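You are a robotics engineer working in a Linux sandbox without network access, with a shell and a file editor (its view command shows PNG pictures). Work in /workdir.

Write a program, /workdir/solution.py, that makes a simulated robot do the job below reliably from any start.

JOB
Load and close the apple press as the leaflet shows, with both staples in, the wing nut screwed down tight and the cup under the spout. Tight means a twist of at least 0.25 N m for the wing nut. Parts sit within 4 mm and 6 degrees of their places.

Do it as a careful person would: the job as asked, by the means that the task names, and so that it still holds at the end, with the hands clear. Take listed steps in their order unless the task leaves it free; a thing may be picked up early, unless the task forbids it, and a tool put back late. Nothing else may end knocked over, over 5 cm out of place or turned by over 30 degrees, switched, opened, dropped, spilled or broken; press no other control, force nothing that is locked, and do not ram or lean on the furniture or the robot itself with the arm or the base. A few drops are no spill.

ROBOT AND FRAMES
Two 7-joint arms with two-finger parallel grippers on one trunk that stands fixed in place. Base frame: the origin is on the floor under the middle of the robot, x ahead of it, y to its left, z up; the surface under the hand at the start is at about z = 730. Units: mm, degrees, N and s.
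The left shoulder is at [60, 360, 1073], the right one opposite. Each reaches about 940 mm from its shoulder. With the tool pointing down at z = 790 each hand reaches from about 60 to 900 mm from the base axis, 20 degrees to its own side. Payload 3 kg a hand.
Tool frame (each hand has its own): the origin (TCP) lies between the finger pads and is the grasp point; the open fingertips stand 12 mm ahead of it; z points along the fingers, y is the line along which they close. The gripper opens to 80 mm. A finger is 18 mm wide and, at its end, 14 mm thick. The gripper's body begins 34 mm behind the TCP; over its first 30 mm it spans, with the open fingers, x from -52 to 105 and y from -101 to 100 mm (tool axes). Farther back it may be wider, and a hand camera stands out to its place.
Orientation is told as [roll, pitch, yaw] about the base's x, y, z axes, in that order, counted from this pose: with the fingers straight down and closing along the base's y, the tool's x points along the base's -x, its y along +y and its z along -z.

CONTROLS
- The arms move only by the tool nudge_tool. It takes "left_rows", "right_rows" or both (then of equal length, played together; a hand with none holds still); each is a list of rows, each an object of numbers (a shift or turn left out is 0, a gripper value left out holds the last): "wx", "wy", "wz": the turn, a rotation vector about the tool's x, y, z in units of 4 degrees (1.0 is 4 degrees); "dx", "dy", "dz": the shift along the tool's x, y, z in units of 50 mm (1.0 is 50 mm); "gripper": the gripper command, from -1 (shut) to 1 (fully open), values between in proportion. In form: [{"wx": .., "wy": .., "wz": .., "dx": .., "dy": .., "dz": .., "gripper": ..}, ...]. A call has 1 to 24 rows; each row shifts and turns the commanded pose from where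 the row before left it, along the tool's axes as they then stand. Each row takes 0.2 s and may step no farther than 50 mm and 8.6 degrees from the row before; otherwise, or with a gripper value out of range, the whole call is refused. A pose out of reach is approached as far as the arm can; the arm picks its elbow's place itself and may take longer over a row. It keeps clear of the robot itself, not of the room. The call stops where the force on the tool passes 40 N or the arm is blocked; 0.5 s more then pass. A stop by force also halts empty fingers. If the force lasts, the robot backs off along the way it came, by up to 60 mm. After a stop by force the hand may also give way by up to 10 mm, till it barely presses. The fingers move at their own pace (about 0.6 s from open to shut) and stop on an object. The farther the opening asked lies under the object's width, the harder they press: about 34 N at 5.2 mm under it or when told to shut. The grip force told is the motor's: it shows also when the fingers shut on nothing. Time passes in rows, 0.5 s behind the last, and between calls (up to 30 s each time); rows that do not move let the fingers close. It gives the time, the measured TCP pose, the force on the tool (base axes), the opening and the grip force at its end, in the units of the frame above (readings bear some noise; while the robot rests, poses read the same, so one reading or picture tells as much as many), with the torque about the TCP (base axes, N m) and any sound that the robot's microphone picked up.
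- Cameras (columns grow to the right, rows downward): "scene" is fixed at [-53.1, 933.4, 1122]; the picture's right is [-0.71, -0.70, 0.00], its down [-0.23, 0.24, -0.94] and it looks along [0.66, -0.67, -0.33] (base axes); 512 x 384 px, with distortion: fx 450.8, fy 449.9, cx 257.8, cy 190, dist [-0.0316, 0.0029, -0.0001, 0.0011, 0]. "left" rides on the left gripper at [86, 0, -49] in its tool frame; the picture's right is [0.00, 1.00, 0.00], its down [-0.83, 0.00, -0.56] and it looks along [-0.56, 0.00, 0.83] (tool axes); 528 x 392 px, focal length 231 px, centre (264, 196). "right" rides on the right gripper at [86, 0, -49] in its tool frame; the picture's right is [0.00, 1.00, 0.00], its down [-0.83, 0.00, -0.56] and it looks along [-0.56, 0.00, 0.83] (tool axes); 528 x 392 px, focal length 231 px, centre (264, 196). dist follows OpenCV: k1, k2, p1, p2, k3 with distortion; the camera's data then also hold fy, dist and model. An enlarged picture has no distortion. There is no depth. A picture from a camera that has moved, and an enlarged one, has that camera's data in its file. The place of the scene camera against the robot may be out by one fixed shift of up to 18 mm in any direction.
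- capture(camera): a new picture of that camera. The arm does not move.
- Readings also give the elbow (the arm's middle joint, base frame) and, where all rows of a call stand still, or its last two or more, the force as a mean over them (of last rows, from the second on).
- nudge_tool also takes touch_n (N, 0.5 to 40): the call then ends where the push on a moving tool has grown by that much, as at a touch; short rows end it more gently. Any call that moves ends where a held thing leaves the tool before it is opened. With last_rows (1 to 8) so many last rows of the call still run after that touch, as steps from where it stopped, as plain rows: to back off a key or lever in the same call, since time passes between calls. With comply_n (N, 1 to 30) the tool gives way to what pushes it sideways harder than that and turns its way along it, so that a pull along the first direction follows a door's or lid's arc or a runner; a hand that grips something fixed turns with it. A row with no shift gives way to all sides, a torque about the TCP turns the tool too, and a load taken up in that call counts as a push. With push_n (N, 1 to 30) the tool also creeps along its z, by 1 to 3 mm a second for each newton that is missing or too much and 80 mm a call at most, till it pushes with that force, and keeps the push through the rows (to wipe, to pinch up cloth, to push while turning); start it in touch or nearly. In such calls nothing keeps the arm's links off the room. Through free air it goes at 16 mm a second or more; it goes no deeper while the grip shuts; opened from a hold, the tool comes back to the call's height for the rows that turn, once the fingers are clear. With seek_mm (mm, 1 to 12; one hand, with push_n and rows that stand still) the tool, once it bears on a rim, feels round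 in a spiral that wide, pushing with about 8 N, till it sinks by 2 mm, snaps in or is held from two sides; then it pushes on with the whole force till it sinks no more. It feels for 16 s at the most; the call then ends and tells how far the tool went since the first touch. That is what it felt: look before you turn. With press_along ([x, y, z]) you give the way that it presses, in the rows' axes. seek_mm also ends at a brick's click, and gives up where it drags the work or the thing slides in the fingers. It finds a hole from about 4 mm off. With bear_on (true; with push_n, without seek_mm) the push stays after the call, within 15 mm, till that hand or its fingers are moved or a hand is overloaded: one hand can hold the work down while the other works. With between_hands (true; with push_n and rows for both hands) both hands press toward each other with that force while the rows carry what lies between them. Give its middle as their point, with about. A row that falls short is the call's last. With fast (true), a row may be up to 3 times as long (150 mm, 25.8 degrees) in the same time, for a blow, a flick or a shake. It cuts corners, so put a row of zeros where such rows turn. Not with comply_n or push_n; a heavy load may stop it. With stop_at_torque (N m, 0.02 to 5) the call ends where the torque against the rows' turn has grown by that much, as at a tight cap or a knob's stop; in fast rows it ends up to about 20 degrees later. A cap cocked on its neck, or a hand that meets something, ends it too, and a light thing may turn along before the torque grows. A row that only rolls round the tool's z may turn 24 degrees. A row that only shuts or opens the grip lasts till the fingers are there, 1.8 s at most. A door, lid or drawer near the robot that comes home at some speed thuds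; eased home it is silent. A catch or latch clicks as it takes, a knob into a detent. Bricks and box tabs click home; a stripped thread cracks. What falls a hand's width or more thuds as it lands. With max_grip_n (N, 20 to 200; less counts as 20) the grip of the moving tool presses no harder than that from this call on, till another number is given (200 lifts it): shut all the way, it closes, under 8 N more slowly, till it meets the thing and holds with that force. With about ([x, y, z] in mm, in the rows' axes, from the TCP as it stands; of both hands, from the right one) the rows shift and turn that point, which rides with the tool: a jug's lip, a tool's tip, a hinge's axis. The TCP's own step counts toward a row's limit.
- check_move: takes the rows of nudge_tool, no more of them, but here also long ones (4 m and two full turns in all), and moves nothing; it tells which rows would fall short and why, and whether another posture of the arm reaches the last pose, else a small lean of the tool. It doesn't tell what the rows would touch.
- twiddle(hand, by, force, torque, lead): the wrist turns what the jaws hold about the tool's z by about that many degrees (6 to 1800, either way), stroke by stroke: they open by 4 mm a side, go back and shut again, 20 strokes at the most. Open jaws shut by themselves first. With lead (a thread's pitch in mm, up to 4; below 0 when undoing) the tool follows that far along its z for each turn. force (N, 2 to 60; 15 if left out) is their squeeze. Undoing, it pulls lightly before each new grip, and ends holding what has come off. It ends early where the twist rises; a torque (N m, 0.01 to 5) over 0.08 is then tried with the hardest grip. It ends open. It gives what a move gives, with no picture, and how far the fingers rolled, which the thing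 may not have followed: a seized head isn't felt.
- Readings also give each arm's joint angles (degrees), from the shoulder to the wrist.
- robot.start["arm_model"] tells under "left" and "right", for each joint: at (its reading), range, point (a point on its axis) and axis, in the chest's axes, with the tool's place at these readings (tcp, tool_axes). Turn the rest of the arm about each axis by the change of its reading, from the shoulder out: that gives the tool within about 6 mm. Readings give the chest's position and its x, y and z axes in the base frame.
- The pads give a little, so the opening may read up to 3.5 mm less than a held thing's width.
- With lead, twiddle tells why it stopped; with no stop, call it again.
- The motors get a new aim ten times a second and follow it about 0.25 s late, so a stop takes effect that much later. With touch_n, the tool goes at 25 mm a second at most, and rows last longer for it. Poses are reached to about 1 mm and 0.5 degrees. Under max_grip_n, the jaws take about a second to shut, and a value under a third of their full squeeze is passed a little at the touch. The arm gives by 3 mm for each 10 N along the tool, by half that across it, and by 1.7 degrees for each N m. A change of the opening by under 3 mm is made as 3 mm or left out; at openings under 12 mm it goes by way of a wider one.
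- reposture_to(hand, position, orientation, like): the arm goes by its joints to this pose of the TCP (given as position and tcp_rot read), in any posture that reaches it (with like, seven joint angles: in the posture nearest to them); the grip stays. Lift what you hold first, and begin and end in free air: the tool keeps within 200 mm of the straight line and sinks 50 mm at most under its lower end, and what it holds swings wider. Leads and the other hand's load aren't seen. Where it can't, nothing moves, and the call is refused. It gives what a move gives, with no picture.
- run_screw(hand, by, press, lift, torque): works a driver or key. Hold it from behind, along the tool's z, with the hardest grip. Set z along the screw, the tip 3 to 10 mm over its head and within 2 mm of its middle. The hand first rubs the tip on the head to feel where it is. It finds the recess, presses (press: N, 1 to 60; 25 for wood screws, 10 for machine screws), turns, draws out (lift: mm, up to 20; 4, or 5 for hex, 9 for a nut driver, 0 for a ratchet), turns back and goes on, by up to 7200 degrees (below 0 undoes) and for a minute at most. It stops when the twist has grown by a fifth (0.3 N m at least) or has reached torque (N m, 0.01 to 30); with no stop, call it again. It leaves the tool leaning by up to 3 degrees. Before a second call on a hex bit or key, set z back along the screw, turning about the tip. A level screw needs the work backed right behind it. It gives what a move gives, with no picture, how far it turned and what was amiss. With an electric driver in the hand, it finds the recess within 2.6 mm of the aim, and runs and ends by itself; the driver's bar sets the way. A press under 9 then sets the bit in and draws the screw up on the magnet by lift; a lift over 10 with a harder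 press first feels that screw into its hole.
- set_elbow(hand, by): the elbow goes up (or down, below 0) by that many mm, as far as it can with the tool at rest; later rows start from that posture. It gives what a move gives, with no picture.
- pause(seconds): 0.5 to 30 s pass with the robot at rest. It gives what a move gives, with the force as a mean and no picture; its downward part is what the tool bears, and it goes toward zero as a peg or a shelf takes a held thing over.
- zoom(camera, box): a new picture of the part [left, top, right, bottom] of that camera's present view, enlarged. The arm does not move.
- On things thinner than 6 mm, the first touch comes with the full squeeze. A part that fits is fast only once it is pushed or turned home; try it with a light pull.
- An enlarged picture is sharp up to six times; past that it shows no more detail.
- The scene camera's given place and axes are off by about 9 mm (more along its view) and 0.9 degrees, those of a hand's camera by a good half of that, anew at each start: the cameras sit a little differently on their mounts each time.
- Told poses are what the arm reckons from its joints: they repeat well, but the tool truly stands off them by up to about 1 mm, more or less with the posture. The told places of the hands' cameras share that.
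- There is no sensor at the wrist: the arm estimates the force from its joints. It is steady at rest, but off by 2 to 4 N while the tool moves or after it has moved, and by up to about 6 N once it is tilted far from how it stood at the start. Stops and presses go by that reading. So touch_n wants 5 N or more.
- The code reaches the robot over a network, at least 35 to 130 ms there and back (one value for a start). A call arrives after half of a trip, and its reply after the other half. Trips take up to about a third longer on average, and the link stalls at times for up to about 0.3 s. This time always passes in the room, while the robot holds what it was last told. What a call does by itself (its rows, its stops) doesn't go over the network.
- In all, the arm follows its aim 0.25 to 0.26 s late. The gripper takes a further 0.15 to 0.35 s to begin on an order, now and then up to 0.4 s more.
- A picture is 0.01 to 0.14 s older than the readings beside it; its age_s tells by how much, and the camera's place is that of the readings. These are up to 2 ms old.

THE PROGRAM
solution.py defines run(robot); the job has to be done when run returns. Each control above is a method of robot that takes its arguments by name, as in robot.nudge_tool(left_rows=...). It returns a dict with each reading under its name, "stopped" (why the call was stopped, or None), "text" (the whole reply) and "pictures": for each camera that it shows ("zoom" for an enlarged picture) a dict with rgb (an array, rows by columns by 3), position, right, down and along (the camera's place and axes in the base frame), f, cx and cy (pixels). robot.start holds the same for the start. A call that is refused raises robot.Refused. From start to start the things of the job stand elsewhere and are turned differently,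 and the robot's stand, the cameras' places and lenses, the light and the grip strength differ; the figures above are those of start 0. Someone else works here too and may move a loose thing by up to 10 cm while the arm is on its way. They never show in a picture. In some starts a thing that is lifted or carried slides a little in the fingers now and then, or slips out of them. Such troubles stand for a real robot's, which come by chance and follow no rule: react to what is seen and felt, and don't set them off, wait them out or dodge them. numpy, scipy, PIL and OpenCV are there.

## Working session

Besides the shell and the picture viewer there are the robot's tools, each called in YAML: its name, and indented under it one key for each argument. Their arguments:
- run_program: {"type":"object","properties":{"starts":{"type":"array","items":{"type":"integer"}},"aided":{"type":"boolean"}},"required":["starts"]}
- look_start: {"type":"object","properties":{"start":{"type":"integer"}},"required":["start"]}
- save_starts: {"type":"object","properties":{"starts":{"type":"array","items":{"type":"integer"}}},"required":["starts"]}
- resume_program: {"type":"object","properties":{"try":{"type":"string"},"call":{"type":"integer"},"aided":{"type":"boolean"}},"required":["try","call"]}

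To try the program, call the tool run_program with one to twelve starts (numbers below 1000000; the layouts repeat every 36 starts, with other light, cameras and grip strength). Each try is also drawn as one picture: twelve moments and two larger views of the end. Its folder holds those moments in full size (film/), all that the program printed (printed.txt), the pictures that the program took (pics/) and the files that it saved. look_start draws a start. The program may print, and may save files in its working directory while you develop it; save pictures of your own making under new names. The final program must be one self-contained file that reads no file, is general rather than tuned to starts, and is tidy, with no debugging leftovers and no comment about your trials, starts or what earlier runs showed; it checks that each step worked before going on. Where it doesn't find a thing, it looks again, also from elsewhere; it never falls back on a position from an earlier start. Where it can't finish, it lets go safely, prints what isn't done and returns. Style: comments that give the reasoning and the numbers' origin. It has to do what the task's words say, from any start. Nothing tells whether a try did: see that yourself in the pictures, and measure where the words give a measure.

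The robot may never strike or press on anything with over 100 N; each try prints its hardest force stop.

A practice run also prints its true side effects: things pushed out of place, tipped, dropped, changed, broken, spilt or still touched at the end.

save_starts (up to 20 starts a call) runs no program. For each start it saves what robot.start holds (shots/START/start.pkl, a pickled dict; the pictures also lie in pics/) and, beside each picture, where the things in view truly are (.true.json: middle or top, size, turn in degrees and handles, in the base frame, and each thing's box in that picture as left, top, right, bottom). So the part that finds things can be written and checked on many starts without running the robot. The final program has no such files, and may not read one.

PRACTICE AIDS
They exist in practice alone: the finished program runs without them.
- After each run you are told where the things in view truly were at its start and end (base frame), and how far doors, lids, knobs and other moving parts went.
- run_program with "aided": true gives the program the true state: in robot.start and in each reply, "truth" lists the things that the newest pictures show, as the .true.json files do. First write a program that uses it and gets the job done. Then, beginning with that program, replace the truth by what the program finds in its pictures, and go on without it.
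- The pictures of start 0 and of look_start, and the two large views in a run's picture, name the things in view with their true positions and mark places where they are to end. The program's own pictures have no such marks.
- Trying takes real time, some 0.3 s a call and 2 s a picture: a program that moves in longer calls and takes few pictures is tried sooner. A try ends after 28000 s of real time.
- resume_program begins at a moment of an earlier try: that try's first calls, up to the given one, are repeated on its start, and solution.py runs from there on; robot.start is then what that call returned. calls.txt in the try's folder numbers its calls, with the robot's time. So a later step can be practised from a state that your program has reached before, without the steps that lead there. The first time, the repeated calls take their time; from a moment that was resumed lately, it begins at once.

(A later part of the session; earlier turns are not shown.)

```bash
cd /workdir && awk '($1>=128 && $1<=160) || ($1>=218 && $1<=250)' runs/037_start198/dev.txt | cut -c1-150
```

```text
129      held bag 0.67 177 by [-0.9, -0.4, -0.1] 0.7 err [-1.3, 2.2, 1.8] 1.5 tilt 0.7/0
129      loc stand 0.78 178 by [0.9, 2.2, 0.0] 0.0 err [0.2, 1.7, -0.3] -0.0 tilt 0.0/0
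131      held bag 0.66 174 by [0.1, 0.1, 0.5] 0.1 err [-1.0, 2.5, 1.5] 1.1 tilt 0.0/1
131      loc stand 0.57 228 by [-0.3, -0.1, 0.0] 0.0 err [-0.1, 1.6, -0.3] 0.0 tilt 0.0/0
136      lower True [0.3, -0.1, 2.5] w 56.2 F [0.6, 0.1, -4.1]
141      loc stand 0.59 473 by [-0.0, -0.1, 0.0] 0.0 err [-0.2, 1.5, -0.3] 0.0 tilt 0.0/0
141      loc bag 0.59 252 by [0.8, -1.5, -0.0] 0.5 err [-0.7, 1.1, -0.0] 0.5 tilt 0.0/0
141      loc bag 0.78 251 by [-0.4, 0.2, 1.2] 0.6 err [-1.1, 1.3, 1.2] 0.6 tilt 0.6/0
141      misfit bag 0.6
141      loc bag 0.59 251 by [0.2, -0.5, -0.0] 0.3 err [-0.5, 0.7, -0.0] 0.2 tilt 0.0/0
141      loc bag 0.78 252 by [-0.6, 0.6, 1.3] 0.7 err [-1.1, 1.3, 1.3] 0.6 tilt 0.5/0
141      misfit bag 0.78
141      loc bag 0.53 196 by [3.6, 1.6, -0.0] 1.2 err [3.6, 3.4, -0.0] -1.2 tilt 0.0/0
141      loc bag 0.68 194 by [-1.2, -0.6, 1.7] 1.0 err [2.3, 2.8, 1.7] -0.8 tilt 0.9/0
141      misfit bag 1.37
141 PRINT Looking again: a bag seems to have been pushed out of its place.
144 look around bag [629.0, 276.0, 847.0]
219      held basket half 0.72 196 by [0.1, 0.1, 0.5] 0.3 err [-0.4, -0.6, -0.4] -0.2 tilt 0.3/0
219      loc stand 0.69 421 by [0.1, -0.0, 0.0] 0.0 err [-0.1, -0.5, -0.3] -0.0 tilt 0.0/0
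224      lower True [0.7, -0.3, 0.5] w 8.6 F [-0.6, -1.0, 0.8]
230      loc stand 0.69 1090 by [0.1, -0.1, 0.0] 0.0 err [-0.1, -0.6, -0.3] -0.0 tilt 0.0/0
230      loc basket half 0.74 504 by [0.4, -0.0, -0.0] 0.0 err [-0.7, -0.6, -0.1] 0.0 tilt 0.0/0
230      loc basket half 0.74 501 by [0.1, 0.0, 0.8] 0.5 err [-0.6, -0.5, 0.7] 0.0 tilt 0.5/0
230      misfit basket half 0.12
230      loc basket half 0.74 504 by [0.0, -0.0, -0.0] 0.0 err [-0.7, -0.6, -0.1] 0.0 tilt 0.0/0
230      loc basket half 0.74 504 by [0.1, 0.0, 0.8] 0.4 err [-0.6, -0.5, 0.7] 0.1 tilt 0.4/0
230      misfit basket half 0.12
230      loc basket half 0.78 423 by [-0.1, 0.1, 0.0] 0.0 err [-0.0, -0.5, -0.1] 0.3 tilt 0.0/0
230      loc basket half 0.79 422 by [-0.1, 0.0, 0.2] 0.2 err [-0.1, -0.5, 0.1] 0.2 tilt 0.2/0
230      misfit basket half 0.58
230      misfit bag 2.58
230      misfit bag 1.05
230 PRINT Looking again: a bag seems to have been pushed out of its place.
233 look around bag [542.0, 273.0, 847.0]
246      loc stand 0.72 4011 by [-0.6, 0.7, 0.0] 0.0 err [-0.7, 0.1, -0.3] -0.0 tilt 0.0/0
246      misfit basket half 0.26
246      misfit basket half 0.56
246      misfit bag 0.52
246      misfit bag 0.37
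246 missing []
246 == staple rest 0 left lean 0 roll 0.0 skew 0 cost 0.1 place [577.0, 650.0, 764.0] grip [2.0, 0.0, 53.0] t 439.5
```

```bash
cd /workdir && (setsid nohup bash -c 'for i in $(seq 1 3000); do echo $(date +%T) $(free -m | awk "/Mem/{print \$7}") $(ps -eo rss,cmd --sort=-rss | grep robot_link | grep -v grep | awk "{printf \"%d \", \$1/1024}"); sleep 3; done' > tmp/mem.txt 2>&1 &) ; sleep 1; cat tmp/mem.txt
```

```text
bash: line 100: setsid: command not found
```

run_program:
  starts: [183,187,189,191,192,194,196,199,201,203,205,206]
  aided: true

```text
start 183: the program ran to its end; ended at 1333 s after 822 calls; force stops 0; side effects: none; picture: runs/038_start183/film.png
truly, at the start (base frame, mm): press stand middle [405.0, 205.0, 854.0], turned 171.0 degrees; basket half middle [409.0, 539.0, 774.0], turned -81.0 degrees; pomace bag middle [876.0, 292.0, 767.0], turned -150.0 degrees; press board middle [643.0, -98.0, 744.0], turned -99.0 degrees; basket staple middle [677.0, 644.0, 764.0], turned -96.0 degrees; press block middle [385.0, -64.0, 741.0], turned 169.0 degrees; press block middle [671.0, -249.0, 741.0], turned 137.0 degrees; basket half middle [594.0, 468.0, 774.0], turned -115.0 degrees; pomace bag middle [792.0, 487.0, 767.0], turned 94.0 degrees; press board middle [764.0, -52.0, 744.0], turned -88.0 degrees; basket staple middle [615.0, 651.0, 764.0], turned -96.0 degrees; press block middle [625.0, 99.0, 741.0], turned -175.0 degrees; press block middle [385.0, -220.0, 741.0], turned 164.0 degrees; thrust plate middle [551.0, -292.0, 740.0], turned 153.0 degrees; juice cup middle [590.0, 786.0, 752.0], turned 38.0 degrees; wing nut middle [769.0, -270.0, 745.0], turned -82.0 degrees
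truly, at the end (base frame, mm): press stand middle [405.0, 205.0, 854.0], turned 171.0 degrees; basket half middle [451.0, 241.0, 850.0], turned -8.0 degrees; pomace bag middle [437.0, 155.0, 847.0], turned 172.0 degrees; press board middle [439.0, 162.0, 898.0], turned 170.0 degrees; basket staple middle [350.0, 212.0, 880.0], turned -8.0 degrees; press block middle [449.0, 229.0, 929.0], turned -98.0 degrees; press block middle [439.0, 169.0, 929.0], turned 82.0 degrees; basket half middle [437.0, 155.0, 850.0], turned 172.0 degrees; pomace bag middle [452.0, 242.0, 847.0], turned -8.0 degrees; press board middle [450.0, 236.0, 898.0], turned -8.0 degrees; basket staple middle [539.0, 185.0, 880.0], turned 171.0 degrees; press block middle [405.0, 205.0, 907.0], turned 171.0 degrees; press block middle [484.0, 193.0, 907.0], turned 171.0 degrees; thrust plate middle [445.0, 198.0, 950.0], turned 144.0 degrees; juice cup middle [301.0, 222.0, 770.0], turned 29.0 degrees; wing nut middle [444.0, 199.0, 975.0], turned -136.0 degrees
51 > bag is no longer where it was.
141 Looking again: a bag seems to have been pushed out of its place.
822 The press is loaded and closed, the wing nut is tight and the cup is under the spout.

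start 187: the program ran to its end; ended at 1837 s after 1065 calls; force stops 0; side effects: none; picture: runs/038_start187/film.png
truly, at the start (base frame, mm): press stand middle [585.0, 135.0, 854.0], turned -90.0 degrees; basket half middle [378.0, 217.0, 774.0], turned -103.0 degrees; pomace bag middle [773.0, 344.0, 767.0], turned 75.0 degrees; press board middle [640.0, -149.0, 744.0], turned -86.0 degrees; basket staple middle [701.0, 645.0, 764.0], turned -69.0 degrees; press block middle [321.0, -80.0, 741.0], turned -110.0 degrees; press block middle [432.0, -206.0, 741.0], turned -90.0 degrees; basket half middle [564.0, 418.0, 774.0], turned -66.0 degrees; pomace bag middle [832.0, 595.0, 767.0], turned -31.0 degrees; press board middle [747.0, -149.0, 744.0], turned -97.0 degrees; basket staple middle [643.0, 623.0, 764.0], turned -69.0 degrees; press block middle [517.0, -115.0, 741.0], turned 132.0 degrees; press block middle [497.0, -272.0, 741.0], turned 92.0 degrees; thrust plate middle [659.0, -289.0, 740.0], turned -95.0 degrees; juice cup middle [309.0, 528.0, 752.0], turned 26.0 degrees; wing nut middle [766.0, -333.0, 745.0], turned 120.0 degrees
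truly, at the end (base frame, mm): press stand middle [585.0, 135.0, 854.0], turned -90.0 degrees; basket half middle [628.0, 174.0, 850.0], turned -91.0 degrees; pomace bag middle [543.0, 177.0, 847.0], turned 90.0 degrees; press board middle [546.0, 176.0, 898.0], turned 89.0 degrees; press block middle [584.0, 215.0, 907.0], turned -91.0 degrees; press block middle [614.0, 174.0, 929.0], turned -179.0 degrees; basket half middle [541.0, 176.0, 850.0], turned 89.0 degrees; press board middle [623.0, 175.0, 898.0], turned -90.0 degrees; basket staple middle [584.0, 80.0, 880.0], turned -91.0 degrees; press block middle [556.0, 175.0, 929.0], turned 179.0 degrees; press block middle [585.0, 136.0, 907.0], turned 89.0 degrees; thrust plate middle [585.0, 174.0, 950.0], turned -112.0 degrees; juice cup middle [583.0, 29.0, 770.0], turned -34.0 degrees; wing nut middle [585.0, 175.0, 975.0], turned -69.0 degrees
268 > board slipped.
310 > board slipped.
563 high thrust plate
592 > wing nut slipped.
635 > wing nut does not lie in the fingers as it was gripped.
641 high wing nut
686 > wing nut does not lie in the fingers as it was gripped.
689 > wing nut slipped.
802 > wing nut does not lie in the fingers as it was gripped.
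806 high wing nut
1065 The press is loaded and closed, the wing nut is tight and the cup is under the spout.

start 189: the program ran to its end; ended at 1223 s after 779 calls; force stops 0; side effects: none; picture: runs/038_start189/film.png
truly, at the start (base frame, mm): press stand middle [624.0, 239.0, 854.0], turned -88.0 degrees; basket half middle [387.0, 500.0, 774.0], turned -114.0 degrees; pomace bag middle [833.0, 381.0, 767.0], turned 90.0 degrees; press board middle [644.0, -21.0, 744.0], turned -103.0 degrees; basket staple middle [624.0, 743.0, 764.0], turned -79.0 degrees; press block middle [427.0, 142.0, 741.0], turned -81.0 degrees; press block middle [436.0, -87.0, 741.0], turned -89.0 degrees; basket half middle [582.0, 537.0, 774.0], turned -85.0 degrees; pomace bag middle [774.0, 606.0, 767.0], turned 76.0 degrees; press board middle [763.0, -14.0, 744.0], turned -94.0 degrees; basket staple middle [563.0, 730.0, 764.0], turned -79.0 degrees; press block middle [392.0, 21.0, 741.0], turned 70.0 degrees; press block middle [373.0, -178.0, 741.0], turned -27.0 degrees; thrust plate middle [615.0, -262.0, 740.0], turned -94.0 degrees; juice cup middle [401.0, 679.0, 752.0], turned -59.0 degrees; wing nut middle [758.0, -300.0, 745.0], turned -57.0 degrees
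truly, at the end (base frame, mm): press stand middle [624.0, 238.0, 854.0], turned -88.0 degrees; basket half middle [667.0, 280.0, 850.0], turned -88.0 degrees; pomace bag middle [667.0, 280.0, 847.0], turned -88.0 degrees; press board middle [660.0, 280.0, 898.0], turned -88.0 degrees; basket staple middle [619.0, 374.0, 880.0], turned -88.0 degrees; press block middle [623.0, 239.0, 907.0], turned -88.0 degrees; press block middle [620.0, 318.0, 907.0], turned -88.0 degrees; basket half middle [579.0, 277.0, 850.0], turned 92.0 degrees; pomace bag middle [580.0, 278.0, 847.0], turned 92.0 degrees; press board middle [586.0, 276.0, 898.0], turned 92.0 degrees; basket staple middle [627.0, 183.0, 880.0], turned -88.0 degrees; press block middle [592.0, 278.0, 929.0], turned -177.0 degrees; press block middle [653.0, 280.0, 929.0], turned 2.0 degrees; thrust plate middle [622.0, 279.0, 950.0], turned -95.0 degrees; juice cup middle [629.0, 132.0, 770.0], turned -87.0 degrees; wing nut middle [623.0, 278.0, 975.0], turned -104.0 degrees
779 The press is loaded and closed, the wing nut is tight and the cup is under the spout.

start 191: the program ran to its end; ended at 1160 s after 778 calls; force stops 0; side effects: none; picture: runs/038_start191/film.png
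truly, at the start (base frame, mm): press stand middle [585.0, 77.0, 854.0], turned -90.0 degrees; basket half middle [331.0, 348.0, 774.0], turned -73.0 degrees; pomace bag middle [772.0, 131.0, 767.0], turned 97.0 degrees; press board middle [637.0, -200.0, 744.0], turned -82.0 degrees; basket staple middle [614.0, 600.0, 764.0], turned -58.0 degrees; press block middle [515.0, -122.0, 741.0], turned -89.0 degrees; press block middle [442.0, -203.0, 741.0], turned -99.0 degrees; basket half middle [584.0, 374.0, 774.0], turned -98.0 degrees; pomace bag middle [810.0, 457.0, 767.0], turned 97.0 degrees; press board middle [747.0, -172.0, 744.0], turned -90.0 degrees; basket staple middle [561.0, 568.0, 764.0], turned -58.0 degrees; press block middle [371.0, -5.0, 741.0], turned -165.0 degrees; press block middle [443.0, -297.0, 741.0], turned 159.0 degrees; thrust plate middle [642.0, -402.0, 740.0], turned 10.0 degrees; juice cup middle [773.0, 262.0, 752.0], turned 52.0 degrees; wing nut middle [735.0, -351.0, 745.0], turned -92.0 degrees
truly, at the end (base frame, mm): press stand middle [584.0, 77.0, 854.0], turned -90.0 degrees; basket half middle [540.0, 116.0, 850.0], turned 90.0 degrees; pomace bag middle [627.0, 117.0, 847.0], turned -90.0 degrees; press board middle [545.0, 118.0, 898.0], turned 88.0 degrees; basket staple middle [584.0, 21.0, 880.0], turned -90.0 degrees; press block middle [554.0, 117.0, 929.0], turned 1.0 degrees; press block middle [583.0, 77.0, 907.0], turned -90.0 degrees; basket half middle [627.0, 117.0, 850.0], turned -89.0 degrees; pomace bag middle [542.0, 118.0, 847.0], turned 91.0 degrees; press board middle [621.0, 118.0, 898.0], turned -90.0 degrees; press block middle [583.0, 157.0, 907.0], turned -91.0 degrees; press block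 middle [614.0, 118.0, 929.0], turned -179.0 degrees; thrust plate middle [584.0, 118.0, 950.0], turned 10.0 degrees; juice cup middle [585.0, -28.0, 770.0], turned -44.0 degrees; wing nut middle [584.0, 117.0, 975.0], turned -180.0 degrees
180 > basket half seems to be off its place.
778 The press is loaded and closed, the wing nut is tight and the cup is under the spout.

start 192: the program ran to its end; ended at 1107 s after 753 calls; force stops 0; side effects: none; picture: runs/038_start192/film.png
truly, at the start (base frame, mm): press stand middle [503.0, 180.0, 854.0], turned -88.0 degrees; basket half middle [407.0, 496.0, 774.0], turned -111.0 degrees; pomace bag middle [797.0, 346.0, 767.0], turned -152.0 degrees; press board middle [569.0, -124.0, 744.0], turned -97.0 degrees; basket staple middle [649.0, 676.0, 764.0], turned -80.0 degrees; press block middle [496.0, -5.0, 741.0], turned -95.0 degrees; press block middle [432.0, -205.0, 741.0], turned -112.0 degrees; basket half middle [618.0, 496.0, 774.0], turned -81.0 degrees; pomace bag middle [791.0, 676.0, 767.0], turned 23.0 degrees; press board middle [692.0, -75.0, 744.0], turned -94.0 degrees; basket staple middle [588.0, 665.0, 764.0], turned -80.0 degrees; press block middle [723.0, 146.0, 741.0], turned -52.0 degrees; press block middle [439.0, -63.0, 741.0], turned -77.0 degrees; thrust plate middle [642.0, -349.0, 740.0], turned -24.0 degrees; juice cup middle [471.0, 744.0, 752.0], turned -107.0 degrees; wing nut middle [780.0, -231.0, 745.0], turned -82.0 degrees
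truly, at the end (base frame, mm): press stand middle [503.0, 180.0, 854.0], turned -88.0 degrees; basket half middle [545.0, 222.0, 850.0], turned -88.0 degrees; pomace bag middle [545.0, 222.0, 847.0], turned -87.0 degrees; press board middle [464.0, 218.0, 898.0], turned 92.0 degrees; basket staple middle [497.0, 315.0, 880.0], turned -87.0 degrees; press block middle [531.0, 221.0, 929.0], turned -178.0 degrees; press block middle [500.0, 260.0, 907.0], turned -88.0 degrees; basket half middle [457.0, 219.0, 850.0], turned 92.0 degrees; pomace bag middle [457.0, 220.0, 847.0], turned 91.0 degrees; press board middle [539.0, 221.0, 898.0], turned -88.0 degrees; basket staple middle [505.0, 125.0, 880.0], turned -87.0 degrees; press block middle [503.0, 179.0, 907.0], turned -88.0 degrees; press block middle [472.0, 218.0, 929.0], turned 2.0 degrees; thrust plate middle [500.0, 220.0, 950.0], turned -65.0 degrees; juice cup middle [506.0, 73.0, 770.0], turned 135.0 degrees; wing nut middle [501.0, 220.0, 975.0], turned -115.0 degrees
717 > cup seems to be off its place.
753 The press is loaded and closed, the wing nut is tight and the cup is under the spout.

start 194: the program ran to its end; ended at 1289 s after 823 calls; force stops 0; side effects: none; picture: runs/038_start194/film.png
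truly, at the start (base frame, mm): press stand middle [613.0, 201.0, 854.0], turned -90.0 degrees; basket half middle [457.0, 495.0, 774.0], turned 56.0 degrees; pomace bag middle [853.0, 317.0, 767.0], turned 138.0 degrees; press board middle [585.0, -82.0, 744.0], turned -123.0 degrees; basket staple middle [665.0, 660.0, 764.0], turned -80.0 degrees; press block middle [523.0, -272.0, 741.0], turned -50.0 degrees; press block middle [393.0, -166.0, 741.0], turned -67.0 degrees; basket half middle [624.0, 488.0, 774.0], turned -94.0 degrees; pomace bag middle [826.0, 575.0, 767.0], turned 154.0 degrees; press board middle [721.0, -53.0, 744.0], turned -98.0 degrees; press block middle [441.0, 180.0, 741.0], turned -11.0 degrees; press block middle [318.0, 52.0, 741.0], turned 2.0 degrees; thrust plate middle [655.0, -225.0, 740.0], turned -90.0 degrees; juice cup middle [533.0, 756.0, 752.0], turned -13.0 degrees; wing nut middle [748.0, -266.0, 745.0], turned -79.0 degrees
truly, at the end (base frame, mm): press stand middle [613.0, 201.0, 854.0], turned -90.0 degrees; basket half middle [570.0, 242.0, 850.0], turned 90.0 degrees; pomace bag middle [657.0, 242.0, 847.0], turned -90.0 degrees; press board middle [650.0, 242.0, 898.0], turned -91.0 degrees; basket staple middle [615.0, 337.0, 880.0], turned -91.0 degrees; press block middle [644.0, 243.0, 929.0], turned 0.0 degrees; press block middle [614.0, 283.0, 907.0], turned -91.0 degrees; basket half middle [657.0, 241.0, 850.0], turned -90.0 degrees; pomace bag middle [570.0, 243.0, 847.0], turned 90.0 degrees; press board middle [576.0, 242.0, 898.0], turned 89.0 degrees; basket staple middle [613.0, 147.0, 880.0], turned -91.0 degrees; press block middle [584.0, 241.0, 929.0], turned -1.0 degrees; press block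 middle [614.0, 202.0, 907.0], turned -91.0 degrees; thrust plate middle [613.0, 242.0, 950.0], turned -92.0 degrees; juice cup middle [613.0, 95.0, 770.0], turned -12.0 degrees; wing nut middle [614.0, 241.0, 975.0], turned -140.0 degrees
113 Looking again: a bag seems to have been pushed out of its place.
397 > stand is no longer where it was.
421 > block is no longer where it was.
823 The press is loaded and closed, the wing nut is tight and the cup is under the spout.

start 196: the program ran to its end; ended at 1249 s after 792 calls; force stops 0; side effects: none; picture: runs/038_start196/film.png
truly, at the start (base frame, mm): press stand middle [493.0, 189.0, 854.0], turned -4.0 degrees; basket half middle [391.0, 553.0, 774.0], turned -61.0 degrees; pomace bag middle [864.0, 296.0, 767.0], turned 133.0 degrees; press board middle [697.0, -42.0, 744.0], turned -90.0 degrees; basket staple middle [639.0, 627.0, 764.0], turned -73.0 degrees; press block middle [571.0, 25.0, 741.0], turned -79.0 degrees; press block middle [491.0, -219.0, 741.0], turned -73.0 degrees; basket half middle [653.0, 444.0, 774.0], turned -98.0 degrees; pomace bag middle [781.0, 676.0, 767.0], turned -95.0 degrees; press board middle [806.0, 10.0, 744.0], turned -80.0 degrees; basket staple middle [580.0, 608.0, 764.0], turned -73.0 degrees; press block middle [570.0, -63.0, 741.0], turned -90.0 degrees; press block middle [465.0, -67.0, 741.0], turned -176.0 degrees; thrust plate middle [647.0, -263.0, 740.0], turned 129.0 degrees; juice cup middle [860.0, 508.0, 752.0], turned -104.0 degrees; wing nut middle [795.0, -236.0, 745.0], turned 99.0 degrees
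truly, at the end (base frame, mm): press stand middle [493.0, 189.0, 854.0], turned -4.0 degrees; basket half middle [450.0, 147.0, 850.0], turned 176.0 degrees; pomace bag middle [449.0, 148.0, 847.0], turned 177.0 degrees; press board middle [455.0, 229.0, 898.0], turned -4.0 degrees; basket staple middle [358.0, 197.0, 880.0], turned -4.0 degrees; press block middle [492.0, 188.0, 907.0], turned 176.0 degrees; press block middle [452.0, 161.0, 929.0], turned -93.0 degrees; basket half middle [455.0, 235.0, 850.0], turned -4.0 degrees; pomace bag middle [453.0, 235.0, 847.0], turned -4.0 degrees; press board middle [450.0, 154.0, 898.0], turned 177.0 degrees; basket staple middle [547.0, 184.0, 880.0], turned 176.0 degrees; press block middle [455.0, 221.0, 929.0], turned -94.0 degrees; press block middle [413.0, 193.0, 907.0], turned 176.0 degrees; thrust plate middle [453.0, 191.0, 950.0], turned 125.0 degrees; juice cup middle [598.0, 181.0, 770.0], turned 132.0 degrees; wing nut middle [453.0, 191.0, 975.0], turned 107.0 degrees
276 > board slipped.
792 The press is loaded and closed, the wing nut is tight and the cup is under the spout.

start 199: the program ran to its end; ended at 1627 s after 1035 calls; force stops 0; side effects: none; picture: runs/038_start199/film.png
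truly, at the start (base frame, mm): press stand middle [591.0, 245.0, 854.0], turned -168.0 degrees; basket half middle [479.0, 515.0, 774.0], turned -155.0 degrees; pomace bag middle [811.0, 517.0, 767.0], turned 7.0 degrees; press board middle [586.0, -40.0, 744.0], turned -87.0 degrees; basket staple middle [562.0, 689.0, 764.0], turned -77.0 degrees; press block middle [574.0, -227.0, 741.0], turned -177.0 degrees; press block middle [410.0, -179.0, 741.0], turned 46.0 degrees; basket half middle [865.0, 291.0, 774.0], turned -95.0 degrees; pomace bag middle [829.0, 657.0, 767.0], turned -44.0 degrees; press board middle [740.0, -93.0, 744.0], turned -96.0 degrees; basket staple middle [501.0, 675.0, 764.0], turned -77.0 degrees; press block middle [351.0, -52.0, 741.0], turned 78.0 degrees; press block middle [503.0, -238.0, 741.0], turned -161.0 degrees; thrust plate middle [663.0, -248.0, 740.0], turned 11.0 degrees; juice cup middle [669.0, 566.0, 752.0], turned 158.0 degrees; wing nut middle [760.0, -286.0, 745.0], turned -99.0 degrees
truly, at the end (base frame, mm): press stand middle [591.0, 245.0, 854.0], turned -168.0 degrees; basket half middle [639.0, 211.0, 850.0], turned -168.0 degrees; press board middle [639.0, 216.0, 898.0], turned -166.0 degrees; basket staple middle [538.0, 234.0, 880.0], turned 14.0 degrees; press block middle [626.0, 284.0, 929.0], turned 103.0 degrees; press block middle [670.0, 263.0, 907.0], turned 13.0 degrees; basket half middle [621.0, 296.0, 850.0], turned 12.0 degrees; press board middle [622.0, 290.0, 898.0], turned 12.0 degrees; basket staple middle [723.0, 273.0, 880.0], turned -165.0 degrees; press block middle [638.0, 226.0, 929.0], turned 103.0 degrees; press block middle [593.0, 245.0, 907.0], turned -168.0 degrees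; thrust plate middle [630.0, 254.0, 950.0], turned 20.0 degrees; juice cup middle [487.0, 223.0, 770.0], turned 73.0 degrees; wing nut middle [630.0, 254.0, 975.0], turned -135.0 degrees
170 > basket half slipped.
366 > board slipped.
865 > cup slipped.
899 > cup slipped.
980 > cup seems to be off its place.
1035 The press is loaded and closed, the wing nut is tight and the cup is under the spout.

start 201: the program ran to its end; ended at 1458 s after 936 calls; force stops 0; side effects: none; picture: runs/038_start201/film.png
truly, at the start (base frame, mm): press stand middle [440.0, 264.0, 854.0], turned 170.0 degrees; basket half middle [569.0, 533.0, 774.0], turned 94.0 degrees; pomace bag middle [814.0, 248.0, 767.0], turned 178.0 degrees; press board middle [646.0, 17.0, 744.0], turned -89.0 degrees; basket staple middle [569.0, 757.0, 764.0], turned -63.0 degrees; press block middle [665.0, 311.0, 741.0], turned -175.0 degrees; press block middle [549.0, -272.0, 741.0], turned -114.0 degrees; basket half middle [811.0, 434.0, 774.0], turned 152.0 degrees; pomace bag middle [841.0, 671.0, 767.0], turned 17.0 degrees; press board middle [769.0, -6.0, 744.0], turned -89.0 degrees; basket staple middle [514.0, 729.0, 764.0], turned -63.0 degrees; press block middle [457.0, -14.0, 741.0], turned 8.0 degrees; press block middle [533.0, 8.0, 741.0], turned -149.0 degrees; thrust plate middle [750.0, -182.0, 740.0], turned -80.0 degrees; juice cup middle [382.0, 500.0, 752.0], turned 76.0 degrees; wing nut middle [555.0, -143.0, 745.0], turned -106.0 degrees
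truly, at the end (base frame, mm): press stand middle [440.0, 263.0, 854.0], turned 170.0 degrees; basket half middle [486.0, 298.0, 850.0], turned -10.0 degrees; press board middle [485.0, 291.0, 898.0], turned -10.0 degrees; basket staple middle [386.0, 271.0, 880.0], turned -10.0 degrees; press block middle [485.0, 285.0, 929.0], turned -100.0 degrees; press block middle [476.0, 226.0, 929.0], turned -100.0 degrees; basket half middle [471.0, 212.0, 850.0], turned 170.0 degrees; pomace bag middle [469.0, 213.0, 847.0], turned 168.0 degrees; press board middle [472.0, 217.0, 898.0], turned 170.0 degrees; basket staple middle [573.0, 238.0, 880.0], turned 170.0 degrees; press block middle [441.0, 262.0, 907.0], turned -10.0 degrees; press block middle [519.0, 249.0, 907.0], turned 170.0 degrees; thrust plate middle [479.0, 255.0, 950.0], turned -122.0 degrees; juice cup middle [336.0, 283.0, 770.0], turned 58.0 degrees; wing nut middle [479.0, 256.0, 975.0], turned -154.0 degrees
111 Looking again: a bag seems to have been pushed out of its place.
203 Looking again: a bag seems to have been pushed out of its place.
515 > block slipped.
820 > cup slipped.
909 > cup seems to be off its place.
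936 The press is loaded and closed, the wing nut is tight and the cup is under the spout.

start 203: the program ran to its end; ended at 1280 s after 858 calls; force stops 0; side effects: none; picture: runs/038_start203/film.png
truly, at the start (base frame, mm): press stand middle [638.0, 188.0, 854.0], turned -175.0 degrees; basket half middle [434.0, 437.0, 774.0], turned 170.0 degrees; pomace bag middle [704.0, 371.0, 767.0], turned 178.0 degrees; press board middle [616.0, -40.0, 744.0], turned -99.0 degrees; basket staple middle [540.0, 637.0, 764.0], turned -79.0 degrees; press block middle [373.0, -71.0, 741.0], turned 67.0 degrees; press block middle [536.0, -241.0, 741.0], turned -11.0 degrees; basket half middle [834.0, 488.0, 774.0], turned 11.0 degrees; pomace bag middle [765.0, 683.0, 767.0], turned -105.0 degrees; press board middle [758.0, -41.0, 744.0], turned -88.0 degrees; basket staple middle [479.0, 625.0, 764.0], turned -79.0 degrees; press block middle [345.0, 192.0, 741.0], turned 162.0 degrees; press block middle [449.0, -208.0, 741.0], turned -10.0 degrees; thrust plate middle [650.0, -267.0, 740.0], turned -107.0 degrees; juice cup middle [450.0, 716.0, 752.0], turned 8.0 degrees; wing nut middle [760.0, -255.0, 745.0], turned -69.0 degrees
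truly, at the end (base frame, mm): press stand middle [638.0, 188.0, 854.0], turned -175.0 degrees; basket half middle [682.0, 148.0, 850.0], turned -174.0 degrees; pomace bag middle [683.0, 149.0, 847.0], turned -174.0 degrees; press board middle [682.0, 154.0, 898.0], turned -175.0 degrees; basket staple middle [583.0, 181.0, 880.0], turned 6.0 degrees; press block middle [638.0, 188.0, 907.0], turned 6.0 degrees; press block middle [676.0, 221.0, 929.0], turned -84.0 degrees; basket half middle [673.0, 234.0, 850.0], turned 6.0 degrees; pomace bag middle [671.0, 233.0, 847.0], turned 5.0 degrees; press board middle [674.0, 228.0, 898.0], turned 5.0 degrees; basket staple middle [773.0, 200.0, 880.0], turned -174.0 degrees; press block middle [682.0, 161.0, 929.0], turned 95.0 degrees; press block middle [718.0, 195.0, 907.0], turned 6.0 degrees; thrust plate middle [678.0, 190.0, 950.0], turned -162.0 degrees; juice cup middle [533.0, 177.0, 770.0], turned 45.0 degrees; wing nut middle [678.0, 191.0, 975.0], turned -122.0 degrees
445 > block is no longer where it was.
858 The press is loaded and closed, the wing nut is tight and the cup is under the spout.

start 205: the program ran to its end; ended at 1259 s after 832 calls; force stops 0; side effects: none; picture: runs/038_start205/film.png
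truly, at the start (base frame, mm): press stand middle [606.0, 206.0, 854.0], turned -89.0 degrees; basket half middle [374.0, 234.0, 774.0], turned -79.0 degrees; pomace bag middle [851.0, 290.0, 767.0], turned 164.0 degrees; press board middle [630.0, -74.0, 744.0], turned -94.0 degrees; basket staple middle [537.0, 660.0, 764.0], turned -106.0 degrees; press block middle [752.0, 70.0, 741.0], turned 7.0 degrees; press block middle [538.0, -31.0, 741.0], turned -157.0 degrees; basket half middle [623.0, 493.0, 774.0], turned -87.0 degrees; pomace bag middle [867.0, 578.0, 767.0], turned -147.0 degrees; press board middle [743.0, -77.0, 744.0], turned -83.0 degrees; basket staple middle [477.0, 677.0, 764.0], turned -106.0 degrees; press block middle [357.0, -107.0, 741.0], turned -149.0 degrees; press block middle [359.0, 40.0, 741.0], turned 26.0 degrees; thrust plate middle [714.0, -249.0, 740.0], turned -10.0 degrees; juice cup middle [528.0, 448.0, 752.0], turned -83.0 degrees; wing nut middle [555.0, -296.0, 745.0], turned 34.0 degrees
truly, at the end (base frame, mm): press stand middle [606.0, 206.0, 854.0], turned -89.0 degrees; basket half middle [561.0, 246.0, 850.0], turned 90.0 degrees; pomace bag middle [562.0, 247.0, 847.0], turned 90.0 degrees; press board middle [642.0, 247.0, 898.0], turned -89.0 degrees; press block middle [635.0, 247.0, 929.0], turned 0.0 degrees; press block middle [605.0, 287.0, 907.0], turned -90.0 degrees; basket half middle [648.0, 247.0, 850.0], turned -90.0 degrees; pomace bag middle [649.0, 248.0, 847.0], turned -90.0 degrees; press board middle [569.0, 246.0, 898.0], turned 91.0 degrees; basket staple middle [606.0, 152.0, 880.0], turned -89.0 degrees; press block middle [575.0, 245.0, 929.0], turned -179.0 degrees; press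 block middle [605.0, 206.0, 907.0], turned 90.0 degrees; thrust plate middle [606.0, 246.0, 950.0], turned -11.0 degrees; juice cup middle [606.0, 100.0, 770.0], turned -173.0 degrees; wing nut middle [605.0, 246.0, 975.0], turned -16.0 degrees
176 Looking again: a bag seems to have been pushed out of its place.
832 The press is loaded and closed, the wing nut is tight and the cup is under the spout.

start 206: the program ran to its end; ended at 1178 s after 780 calls; force stops 0; side effects: none; picture: runs/038_start206/film.png
truly, at the start (base frame, mm): press stand middle [589.0, 287.0, 854.0], turned -88.0 degrees; basket half middle [405.0, 586.0, 774.0], turned -154.0 degrees; pomace bag middle [795.0, 444.0, 767.0], turned 72.0 degrees; press board middle [641.0, 25.0, 744.0], turned -100.0 degrees; basket staple middle [514.0, 744.0, 764.0], turned -118.0 degrees; press block middle [491.0, 37.0, 741.0], turned -67.0 degrees; press block middle [426.0, -35.0, 741.0], turned -101.0 degrees; basket half middle [599.0, 576.0, 774.0], turned -94.0 degrees; pomace bag middle [836.0, 629.0, 767.0], turned 167.0 degrees; press board middle [746.0, -18.0, 744.0], turned -88.0 degrees; basket staple middle [459.0, 774.0, 764.0], turned -118.0 degrees; press block middle [319.0, 257.0, 741.0], turned -177.0 degrees; press block middle [509.0, -227.0, 741.0], turned 4.0 degrees; thrust plate middle [377.0, -127.0, 740.0], turned -74.0 degrees; juice cup middle [703.0, 792.0, 752.0], turned -170.0 degrees; wing nut middle [701.0, -212.0, 745.0], turned 117.0 degrees
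truly, at the end (base frame, mm): press stand middle [589.0, 287.0, 854.0], turned -88.0 degrees; basket half middle [543.0, 327.0, 850.0], turned 92.0 degrees; pomace bag middle [543.0, 326.0, 847.0], turned 92.0 degrees; press board middle [625.0, 330.0, 898.0], turned -88.0 degrees; basket staple middle [583.0, 423.0, 880.0], turned -88.0 degrees; press block middle [585.0, 368.0, 907.0], turned -91.0 degrees; press block middle [588.0, 289.0, 907.0], turned -89.0 degrees; basket half middle [631.0, 329.0, 850.0], turned -88.0 degrees; pomace bag middle [631.0, 328.0, 847.0], turned -87.0 degrees; press board middle [548.0, 329.0, 898.0], turned 89.0 degrees; basket staple middle [590.0, 234.0, 880.0], turned -88.0 degrees; press block middle [558.0, 326.0, 929.0], turned -178.0 degrees; press block middle [618.0, 330.0, 929.0], turned 3.0 degrees; thrust plate middle [587.0, 328.0, 950.0], turned -80.0 degrees; juice cup middle [593.0, 181.0, 770.0], turned 13.0 degrees; wing nut middle [587.0, 327.0, 975.0], turned 67.0 degrees
188 Looking again: a bag seems to have been pushed out of its place.
355 > block is no longer where it was.
780 The press is loaded and closed, the wing nut is tight and the cup is under the spout.
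```

```bash
cd /workdir && export OMP_NUM_THREADS=1 OPENBLAS_NUM_THREADS=1; cat tmp/tl.py | head -30; python3 tmp/tl.py 038_start206 "press board" | cut -c1-200 | tail -20;  python3 tmp/tl.py 038_start203 "pomace bag" | cut -c1-200 | tail -24
```

```text
# timeline of a part kind near the press in the stand frame: RUN "name"
import sys,glob,pickle,numpy as np
LOG=pickle.load(open(glob.glob(f'/workdir/runs/{sys.argv[1]}*/log.pkl')[0],'rb'))[0]; st=None; last={}
for i,(tool,a,d) in enumerate(LOG):
    tr=d.get('truth') or [] if tool=='capture' else []
    for t in tr:
        if t['name']=='press stand':
            if st is None or (st['centre'],st['yaw'])!=(t['centre'],t['yaw']): print(i+1,'stand',t['centre'],t['yaw'])
            st=t
    if st is None: continue
    an=np.radians(st['yaw']); R=np.array([[np.cos(an),np.sin(an),0],[-np.sin(an),np.cos(an),0],[0,0,1]]); o=np.array([*(np.array(st['centre'][:2])-40*R[0,:2]),730])
    for t in tr:
        if t['name'] in sys.argv[2:]:
            p=R@(np.array(t['centre'])-o)
            if np.linalg.norm(p[:2])<110:
                k=(t['name'],np.sign(p[np.abs(p[:2]).argmax()]),np.abs(p[:2]).argmax()); v=(tuple(t['centre']),t['yaw'],t['tilt'])
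                if last.get(k)!=v: print(i+1,t['name'],np.round(p,1),round((t['yaw']-st['yaw']+90)%180-90),'tilt',t['tilt'],t['centre'])
                last[k]=v
8 stand [589.0, 287.0, 854.0] -88.0
302 press board [ -0.4  76.5 210. ] 0 tilt 1 [664.0, 330.0, 940.0]
304 press board [ -0.8  36.4 210. ] 0 tilt 1 [624.0, 329.0, 940.0]
312 press board [ -0.7  37.4 168. ] 0 tilt 0 [625.0, 329.0, 898.0]
336 press board [  0.3 -77.7 211. ] 0 tilt 1 [510.0, 324.0, 941.0]
338 press board [ -1.3 -36.6 210. ] 0 tilt 1 [551.0, 327.0, 940.0]
346 press board [ -0.3 -37.6 168. ] 0 tilt 0 [550.0, 326.0, 898.0]
443 press board [ -2.4 -40.5 168. ] -3 tilt 0 [547.0, 328.0, 898.0]
674 press board [ -3.4 -40.5 168. ] -3 tilt 0 [547.0, 329.0, 898.0]
683 press board [ -3.4 -39.5 168. ] -3 tilt 0 [548.0, 329.0, 898.0]
724 press board [ -1.7  37.5 168. ] 0 tilt 0 [625.0, 330.0, 898.0]
9 stand [638.0, 188.0, 854.0] -175.0
66 pomace bag [  1.2 -88.  141. ] 0 tilt 0 [669.0, 279.0, 871.0]
68 pomace bag [  1.  -43.8 142. ] 0 tilt 1 [673.0, 235.0, 872.0]
74 pomace bag [  3.1 -42.9 117. ] 0 tilt 0 [671.0, 234.0, 847.0]
137 pomace bag [ -2.5  88.  143. ] 0 tilt 0 [688.0, 104.0, 873.0]
139 pomace bag [ -1.3  44.8 139. ] 0 tilt 1 [683.0, 147.0, 869.0]
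147 pomace bag [ -1.4  42.8 117. ] 1 tilt 0 [683.0, 149.0, 847.0]
783 pomace bag [  3.2 -42.  117. ] 0 tilt 0 [671.0, 233.0, 847.0]
```

```bash
cd /workdir && export OMP_NUM_THREADS=1 OPENBLAS_NUM_THREADS=1; awk '$1>=400 && $1<=452' runs/038_start206/dev.txt | cut -c1-150; python3 tmp/tl.py 038_start206 "press block" | tail -22; awk '$1>=45 && $1<=80' runs/038_start203/dev.txt | cut -c1-150
```

```text
404      lower True [-0.2, 0.5, 0.4] w 23.9 F [0.6, -1.2, -0.3]
409      loc stand 0.77 1524 by [0.0, 0.1, 0.0] 0.1 err [-0.3, -0.2, -0.3] 0.2 tilt 0.0/0
409      loc block 0.76 263 by [-0.4, 0.4, -0.0] 0.3 err [-0.9, 0.1, -0.2] -0.1 tilt 0.0/0
409      loc block 0.77 262 by [0.0, -0.0, -0.3] 0.3 err [-0.8, 0.0, -0.5] -0.2 tilt 0.3/0
409      misfit block 0.25
409      misfit board 0.17
409      misfit board 0.18
409      loc block 0.76 263 by [-0.0, -0.0, -0.0] 0.0 err [-0.9, 0.1, -0.2] -0.1 tilt 0.0/0
409      loc block 0.77 262 by [0.0, -0.0, -0.3] 0.3 err [-0.8, 0.0, -0.5] -0.2 tilt 0.3/0
409      misfit block 0.25
409 == block rest 0 left lean 20 roll 0.0 skew 0 cost 2.6 place [481.0, -114.0, 741.0] grip [0.0, 26.0, 17.0] t 628.1
417      loc block 0.94 125 by [-0.5, 0.5, 0.0] 0.3 err [-1.1, 0.1, -0.2] 0.3 tilt 0.0/0
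417      loc block 0.81 132 by [-0.2, -0.6, 0.0] 0.5 err [-0.5, 0.7, -0.2] -0.3 tilt 0.0/0
417      loc stand None 0 by [-0.0, -0.0, 0.0] 0.0 err [-0.3, -0.2, -0.3] 0.2 tilt 0.0/0
423      loc block 0.85 198 by [-0.0, -0.2, 0.0] 0.3 err [-1.1, -0.1, -0.2] 0.6 tilt 0.0/0
425      grasp left w 23.9 of 24 off 0.6 F [-0.1, -1.4, 1.3]
427      held block 0.95 149 by [1.1, -0.6, 0.2] 0.4 err [-0.8, 0.9, 0.3] 0.2 tilt 0.3/0
433      held block 0.82 149 by [0.3, 0.4, -0.4] 0.1 err [-1.2, 0.4, -0.7] -0.1 tilt 0.2/1
433      loc stand 0.72 773 by [-1.1, 0.3, 0.0] 0.0 err [-1.4, 0.0, -0.3] 0.2 tilt 0.0/0
435      held block 0.85 150 by [-0.5, -0.1, -0.2] 0.2 err [-1.5, -0.2, -0.6] 0.3 tilt 0.2/0
435      loc stand 0.75 896 by [-0.1, 0.0, 0.0] 0.1 err [-1.5, 0.1, -0.3] 0.2 tilt 0.0/0
440      lower True [0.8, 0.0, -0.4] w 23.9 F [2.3, 0.1, 3.0]
445      loc stand 0.7 2078 by [-0.1, -0.3, 0.0] 0.0 err [-1.6, -0.2, -0.3] 0.3 tilt 0.0/0
445      loc block 0.79 284 by [-0.3, 0.4, 0.0] 1.1 err [-0.8, 0.5, -0.2] 0.1 tilt 0.0/0
445      loc block 0.83 281 by [-0.7, -0.1, -1.2] 0.8 err [-1.4, 0.4, -1.4] 0.1 tilt 0.8/0
445      misfit block 0.28
445      misfit board 0.14
445      misfit board 1.23
445      loc block 0.72 191 by [-0.6, -0.8, -0.0] 3.0 err [-1.8, -0.7, -0.2] -0.0 tilt 0.0/0
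445      loc block 0.87 188 by [0.1, 1.2, -1.8] 0.8 err [-1.8, 0.5, -2.0] -0.0 tilt 0.8/0
445      misfit block 0.73
445      loc block 0.79 284 by [0.0, 0.0, 0.0] 0.0 err [-0.8, 0.5, -0.2] 0.1 tilt 0.0/0
445      loc block 0.83 281 by [-0.7, -0.1, -1.2] 0.8 err [-1.4, 0.4, -1.4] 0.1 tilt 0.8/0
445      misfit block 0.28
445 == block rest 0 left lean -20 roll 0.0 skew 0 cost 1.4 place [509.0, -226.0, 741.0] grip [0.0, 26.0, 17.0] t 680.4
452      loc block 0.79 111 by [-0.1, -0.8, 0.0] 0.4 err [-0.5, -0.1, -0.2] 0.1 tilt 0.0/0
452      loc stand None 0 by [0.0, 0.0, 0.0] 0.0 err [-1.6, -0.2, -0.3] 0.3 tilt 0.0/0
8 stand [589.0, 287.0, 854.0] -88.0
397 press block [-61.1  -2.5 205. ] 0 tilt 0 [583.0, 388.0, 935.0]
399 press block [-4.01e+01 -2.00e-01  2.04e+02] 0 tilt 1 [586.0, 367.0, 934.0]
407 press block [-40.1  -0.2 177. ] 0 tilt 0 [586.0, 367.0, 907.0]
433 press block [ 61.1   1.3 205. ] 0 tilt 1 [591.0, 266.0, 935.0]
435 press block [ 39.   0. 205.] 0 tilt 0 [589.0, 288.0, 935.0]
443 press block [-40.1  -1.2 177. ] -3 tilt 0 [585.0, 367.0, 907.0]
443 press block [ 40.  -1. 177.] -1 tilt 0 [588.0, 287.0, 907.0]
470 press block [-1.00e-01  5.44e+01  2.14e+02] -90 tilt 0 [642.0, 329.0, 944.0]
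472 press block [ -1.   29.4 214. ] -90 tilt 0 [617.0, 329.0, 944.0]
480 press block [ -1.   30.4 199. ] -90 tilt 0 [618.0, 329.0, 929.0]
507 press block [  1.  -56.7 214. ] -90 tilt 1 [531.0, 324.0, 944.0]
509 press block [  1.9 -29.7 214. ] -90 tilt 0 [558.0, 324.0, 944.0]
517 press block [ 39.  -1. 177.] -1 tilt 0 [588.0, 288.0, 907.0]
517 press block [  1.9 -29.7 199. ] -90 tilt 0 [558.0, 324.0, 929.0]
612 press block [  0.9 -29.7 199. ] -90 tilt 0 [558.0, 325.0, 929.0]
663 press block [-41.1  -1.2 177. ] -3 tilt 0 [585.0, 368.0, 907.0]
683 press block [ 38.   -0.9 177. ] -1 tilt 0 [588.0, 289.0, 907.0]
683 press block [ -2.   30.5 199. ] -90 tilt 0 [618.0, 330.0, 929.0]
694 press block [-1.00e-01 -2.96e+01  1.99e+02] -90 tilt 0 [558.0, 326.0, 929.0]
747 press block [ -2.   30.5 199. ] -89 tilt 0 [618.0, 330.0, 929.0]
46 missing []
46 == bag rest 0 left lean 25 roll 0.0 skew 0 cost 1.8 place [766.0, 684.0, 767.0] grip [26.0, 42.0, 61.0] t 75.0
51      loc bag 0.94 176 by [-1.0, -1.2, 0.0] 0.7 err [0.8, -0.5, 0.0] 0.1 tilt 0.0/0
51      loc stand None 0 by [-0.0, 0.0, 0.0] 0.0 err [0.7, -0.6, -0.3] 0.5 tilt 0.0/0
57      loc bag 0.73 248 by [0.0, -0.5, 0.0] 0.1 err [0.8, -1.0, 0.0] 0.2 tilt 0.0/0
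58      grasp left w 55.6 of 55.0 off 0.6 F [2.3, 2.1, -1.7]
60      held bag 0.92 205 by [0.3, -0.7, 0.5] 0.4 err [1.2, -1.4, 0.0] 0.3 tilt 0.6/0
66      held bag 0.87 204 by [0.7, -1.0, 0.3] 0.5 err [1.7, -0.0, 0.7] 0.5 tilt 0.5/0
66      loc stand 0.84 147 by [-0.0, -0.3, 0.0] 0.0 err [0.7, -0.9, -0.3] 0.5 tilt 0.0/0
68      held bag 0.91 203 by [0.0, 0.3, -0.1] 0.1 err [1.6, 0.3, 0.4] 0.7 tilt 0.3/1
68      loc stand 0.9 186 by [0.0, 0.3, 0.0] 0.0 err [0.7, -0.6, -0.3] 0.5 tilt 0.0/0
71      lower True [-1.0, -0.7, 1.0] w 55.6 F [2.3, -0.6, -4.5]
76      loc stand 0.87 679 by [-0.1, 0.2, 0.0] 0.0 err [0.6, -0.4, -0.3] 0.4 tilt 0.0/0
76      loc bag 0.9 389 by [-1.6, -1.5, -0.0] 0.5 err [1.7, -0.2, -0.0] -0.0 tilt 0.0/0
76      loc bag 0.96 387 by [-0.3, 1.5, -0.2] 3.8 err [1.4, 1.3, -0.2] 0.4 tilt 3.7/0
76      misfit bag 0.86
76      loc bag 0.9 389 by [-0.0, -0.0, 0.0] 0.0 err [1.7, -0.2, -0.0] -0.0 tilt 0.0/0
76      loc bag 0.96 387 by [-0.3, 1.5, -0.2] 3.8 err [1.4, 1.3, -0.2] 0.4 tilt 3.7/0
76      misfit bag 0.86
76 == bag rest 0 left lean 0 roll 0 skew 0 cost 4.5 TABLE [705.0, 371.0, 767.0] grip [0.0, 44.0, 66.0] t 144.2
78       reposture left 
```

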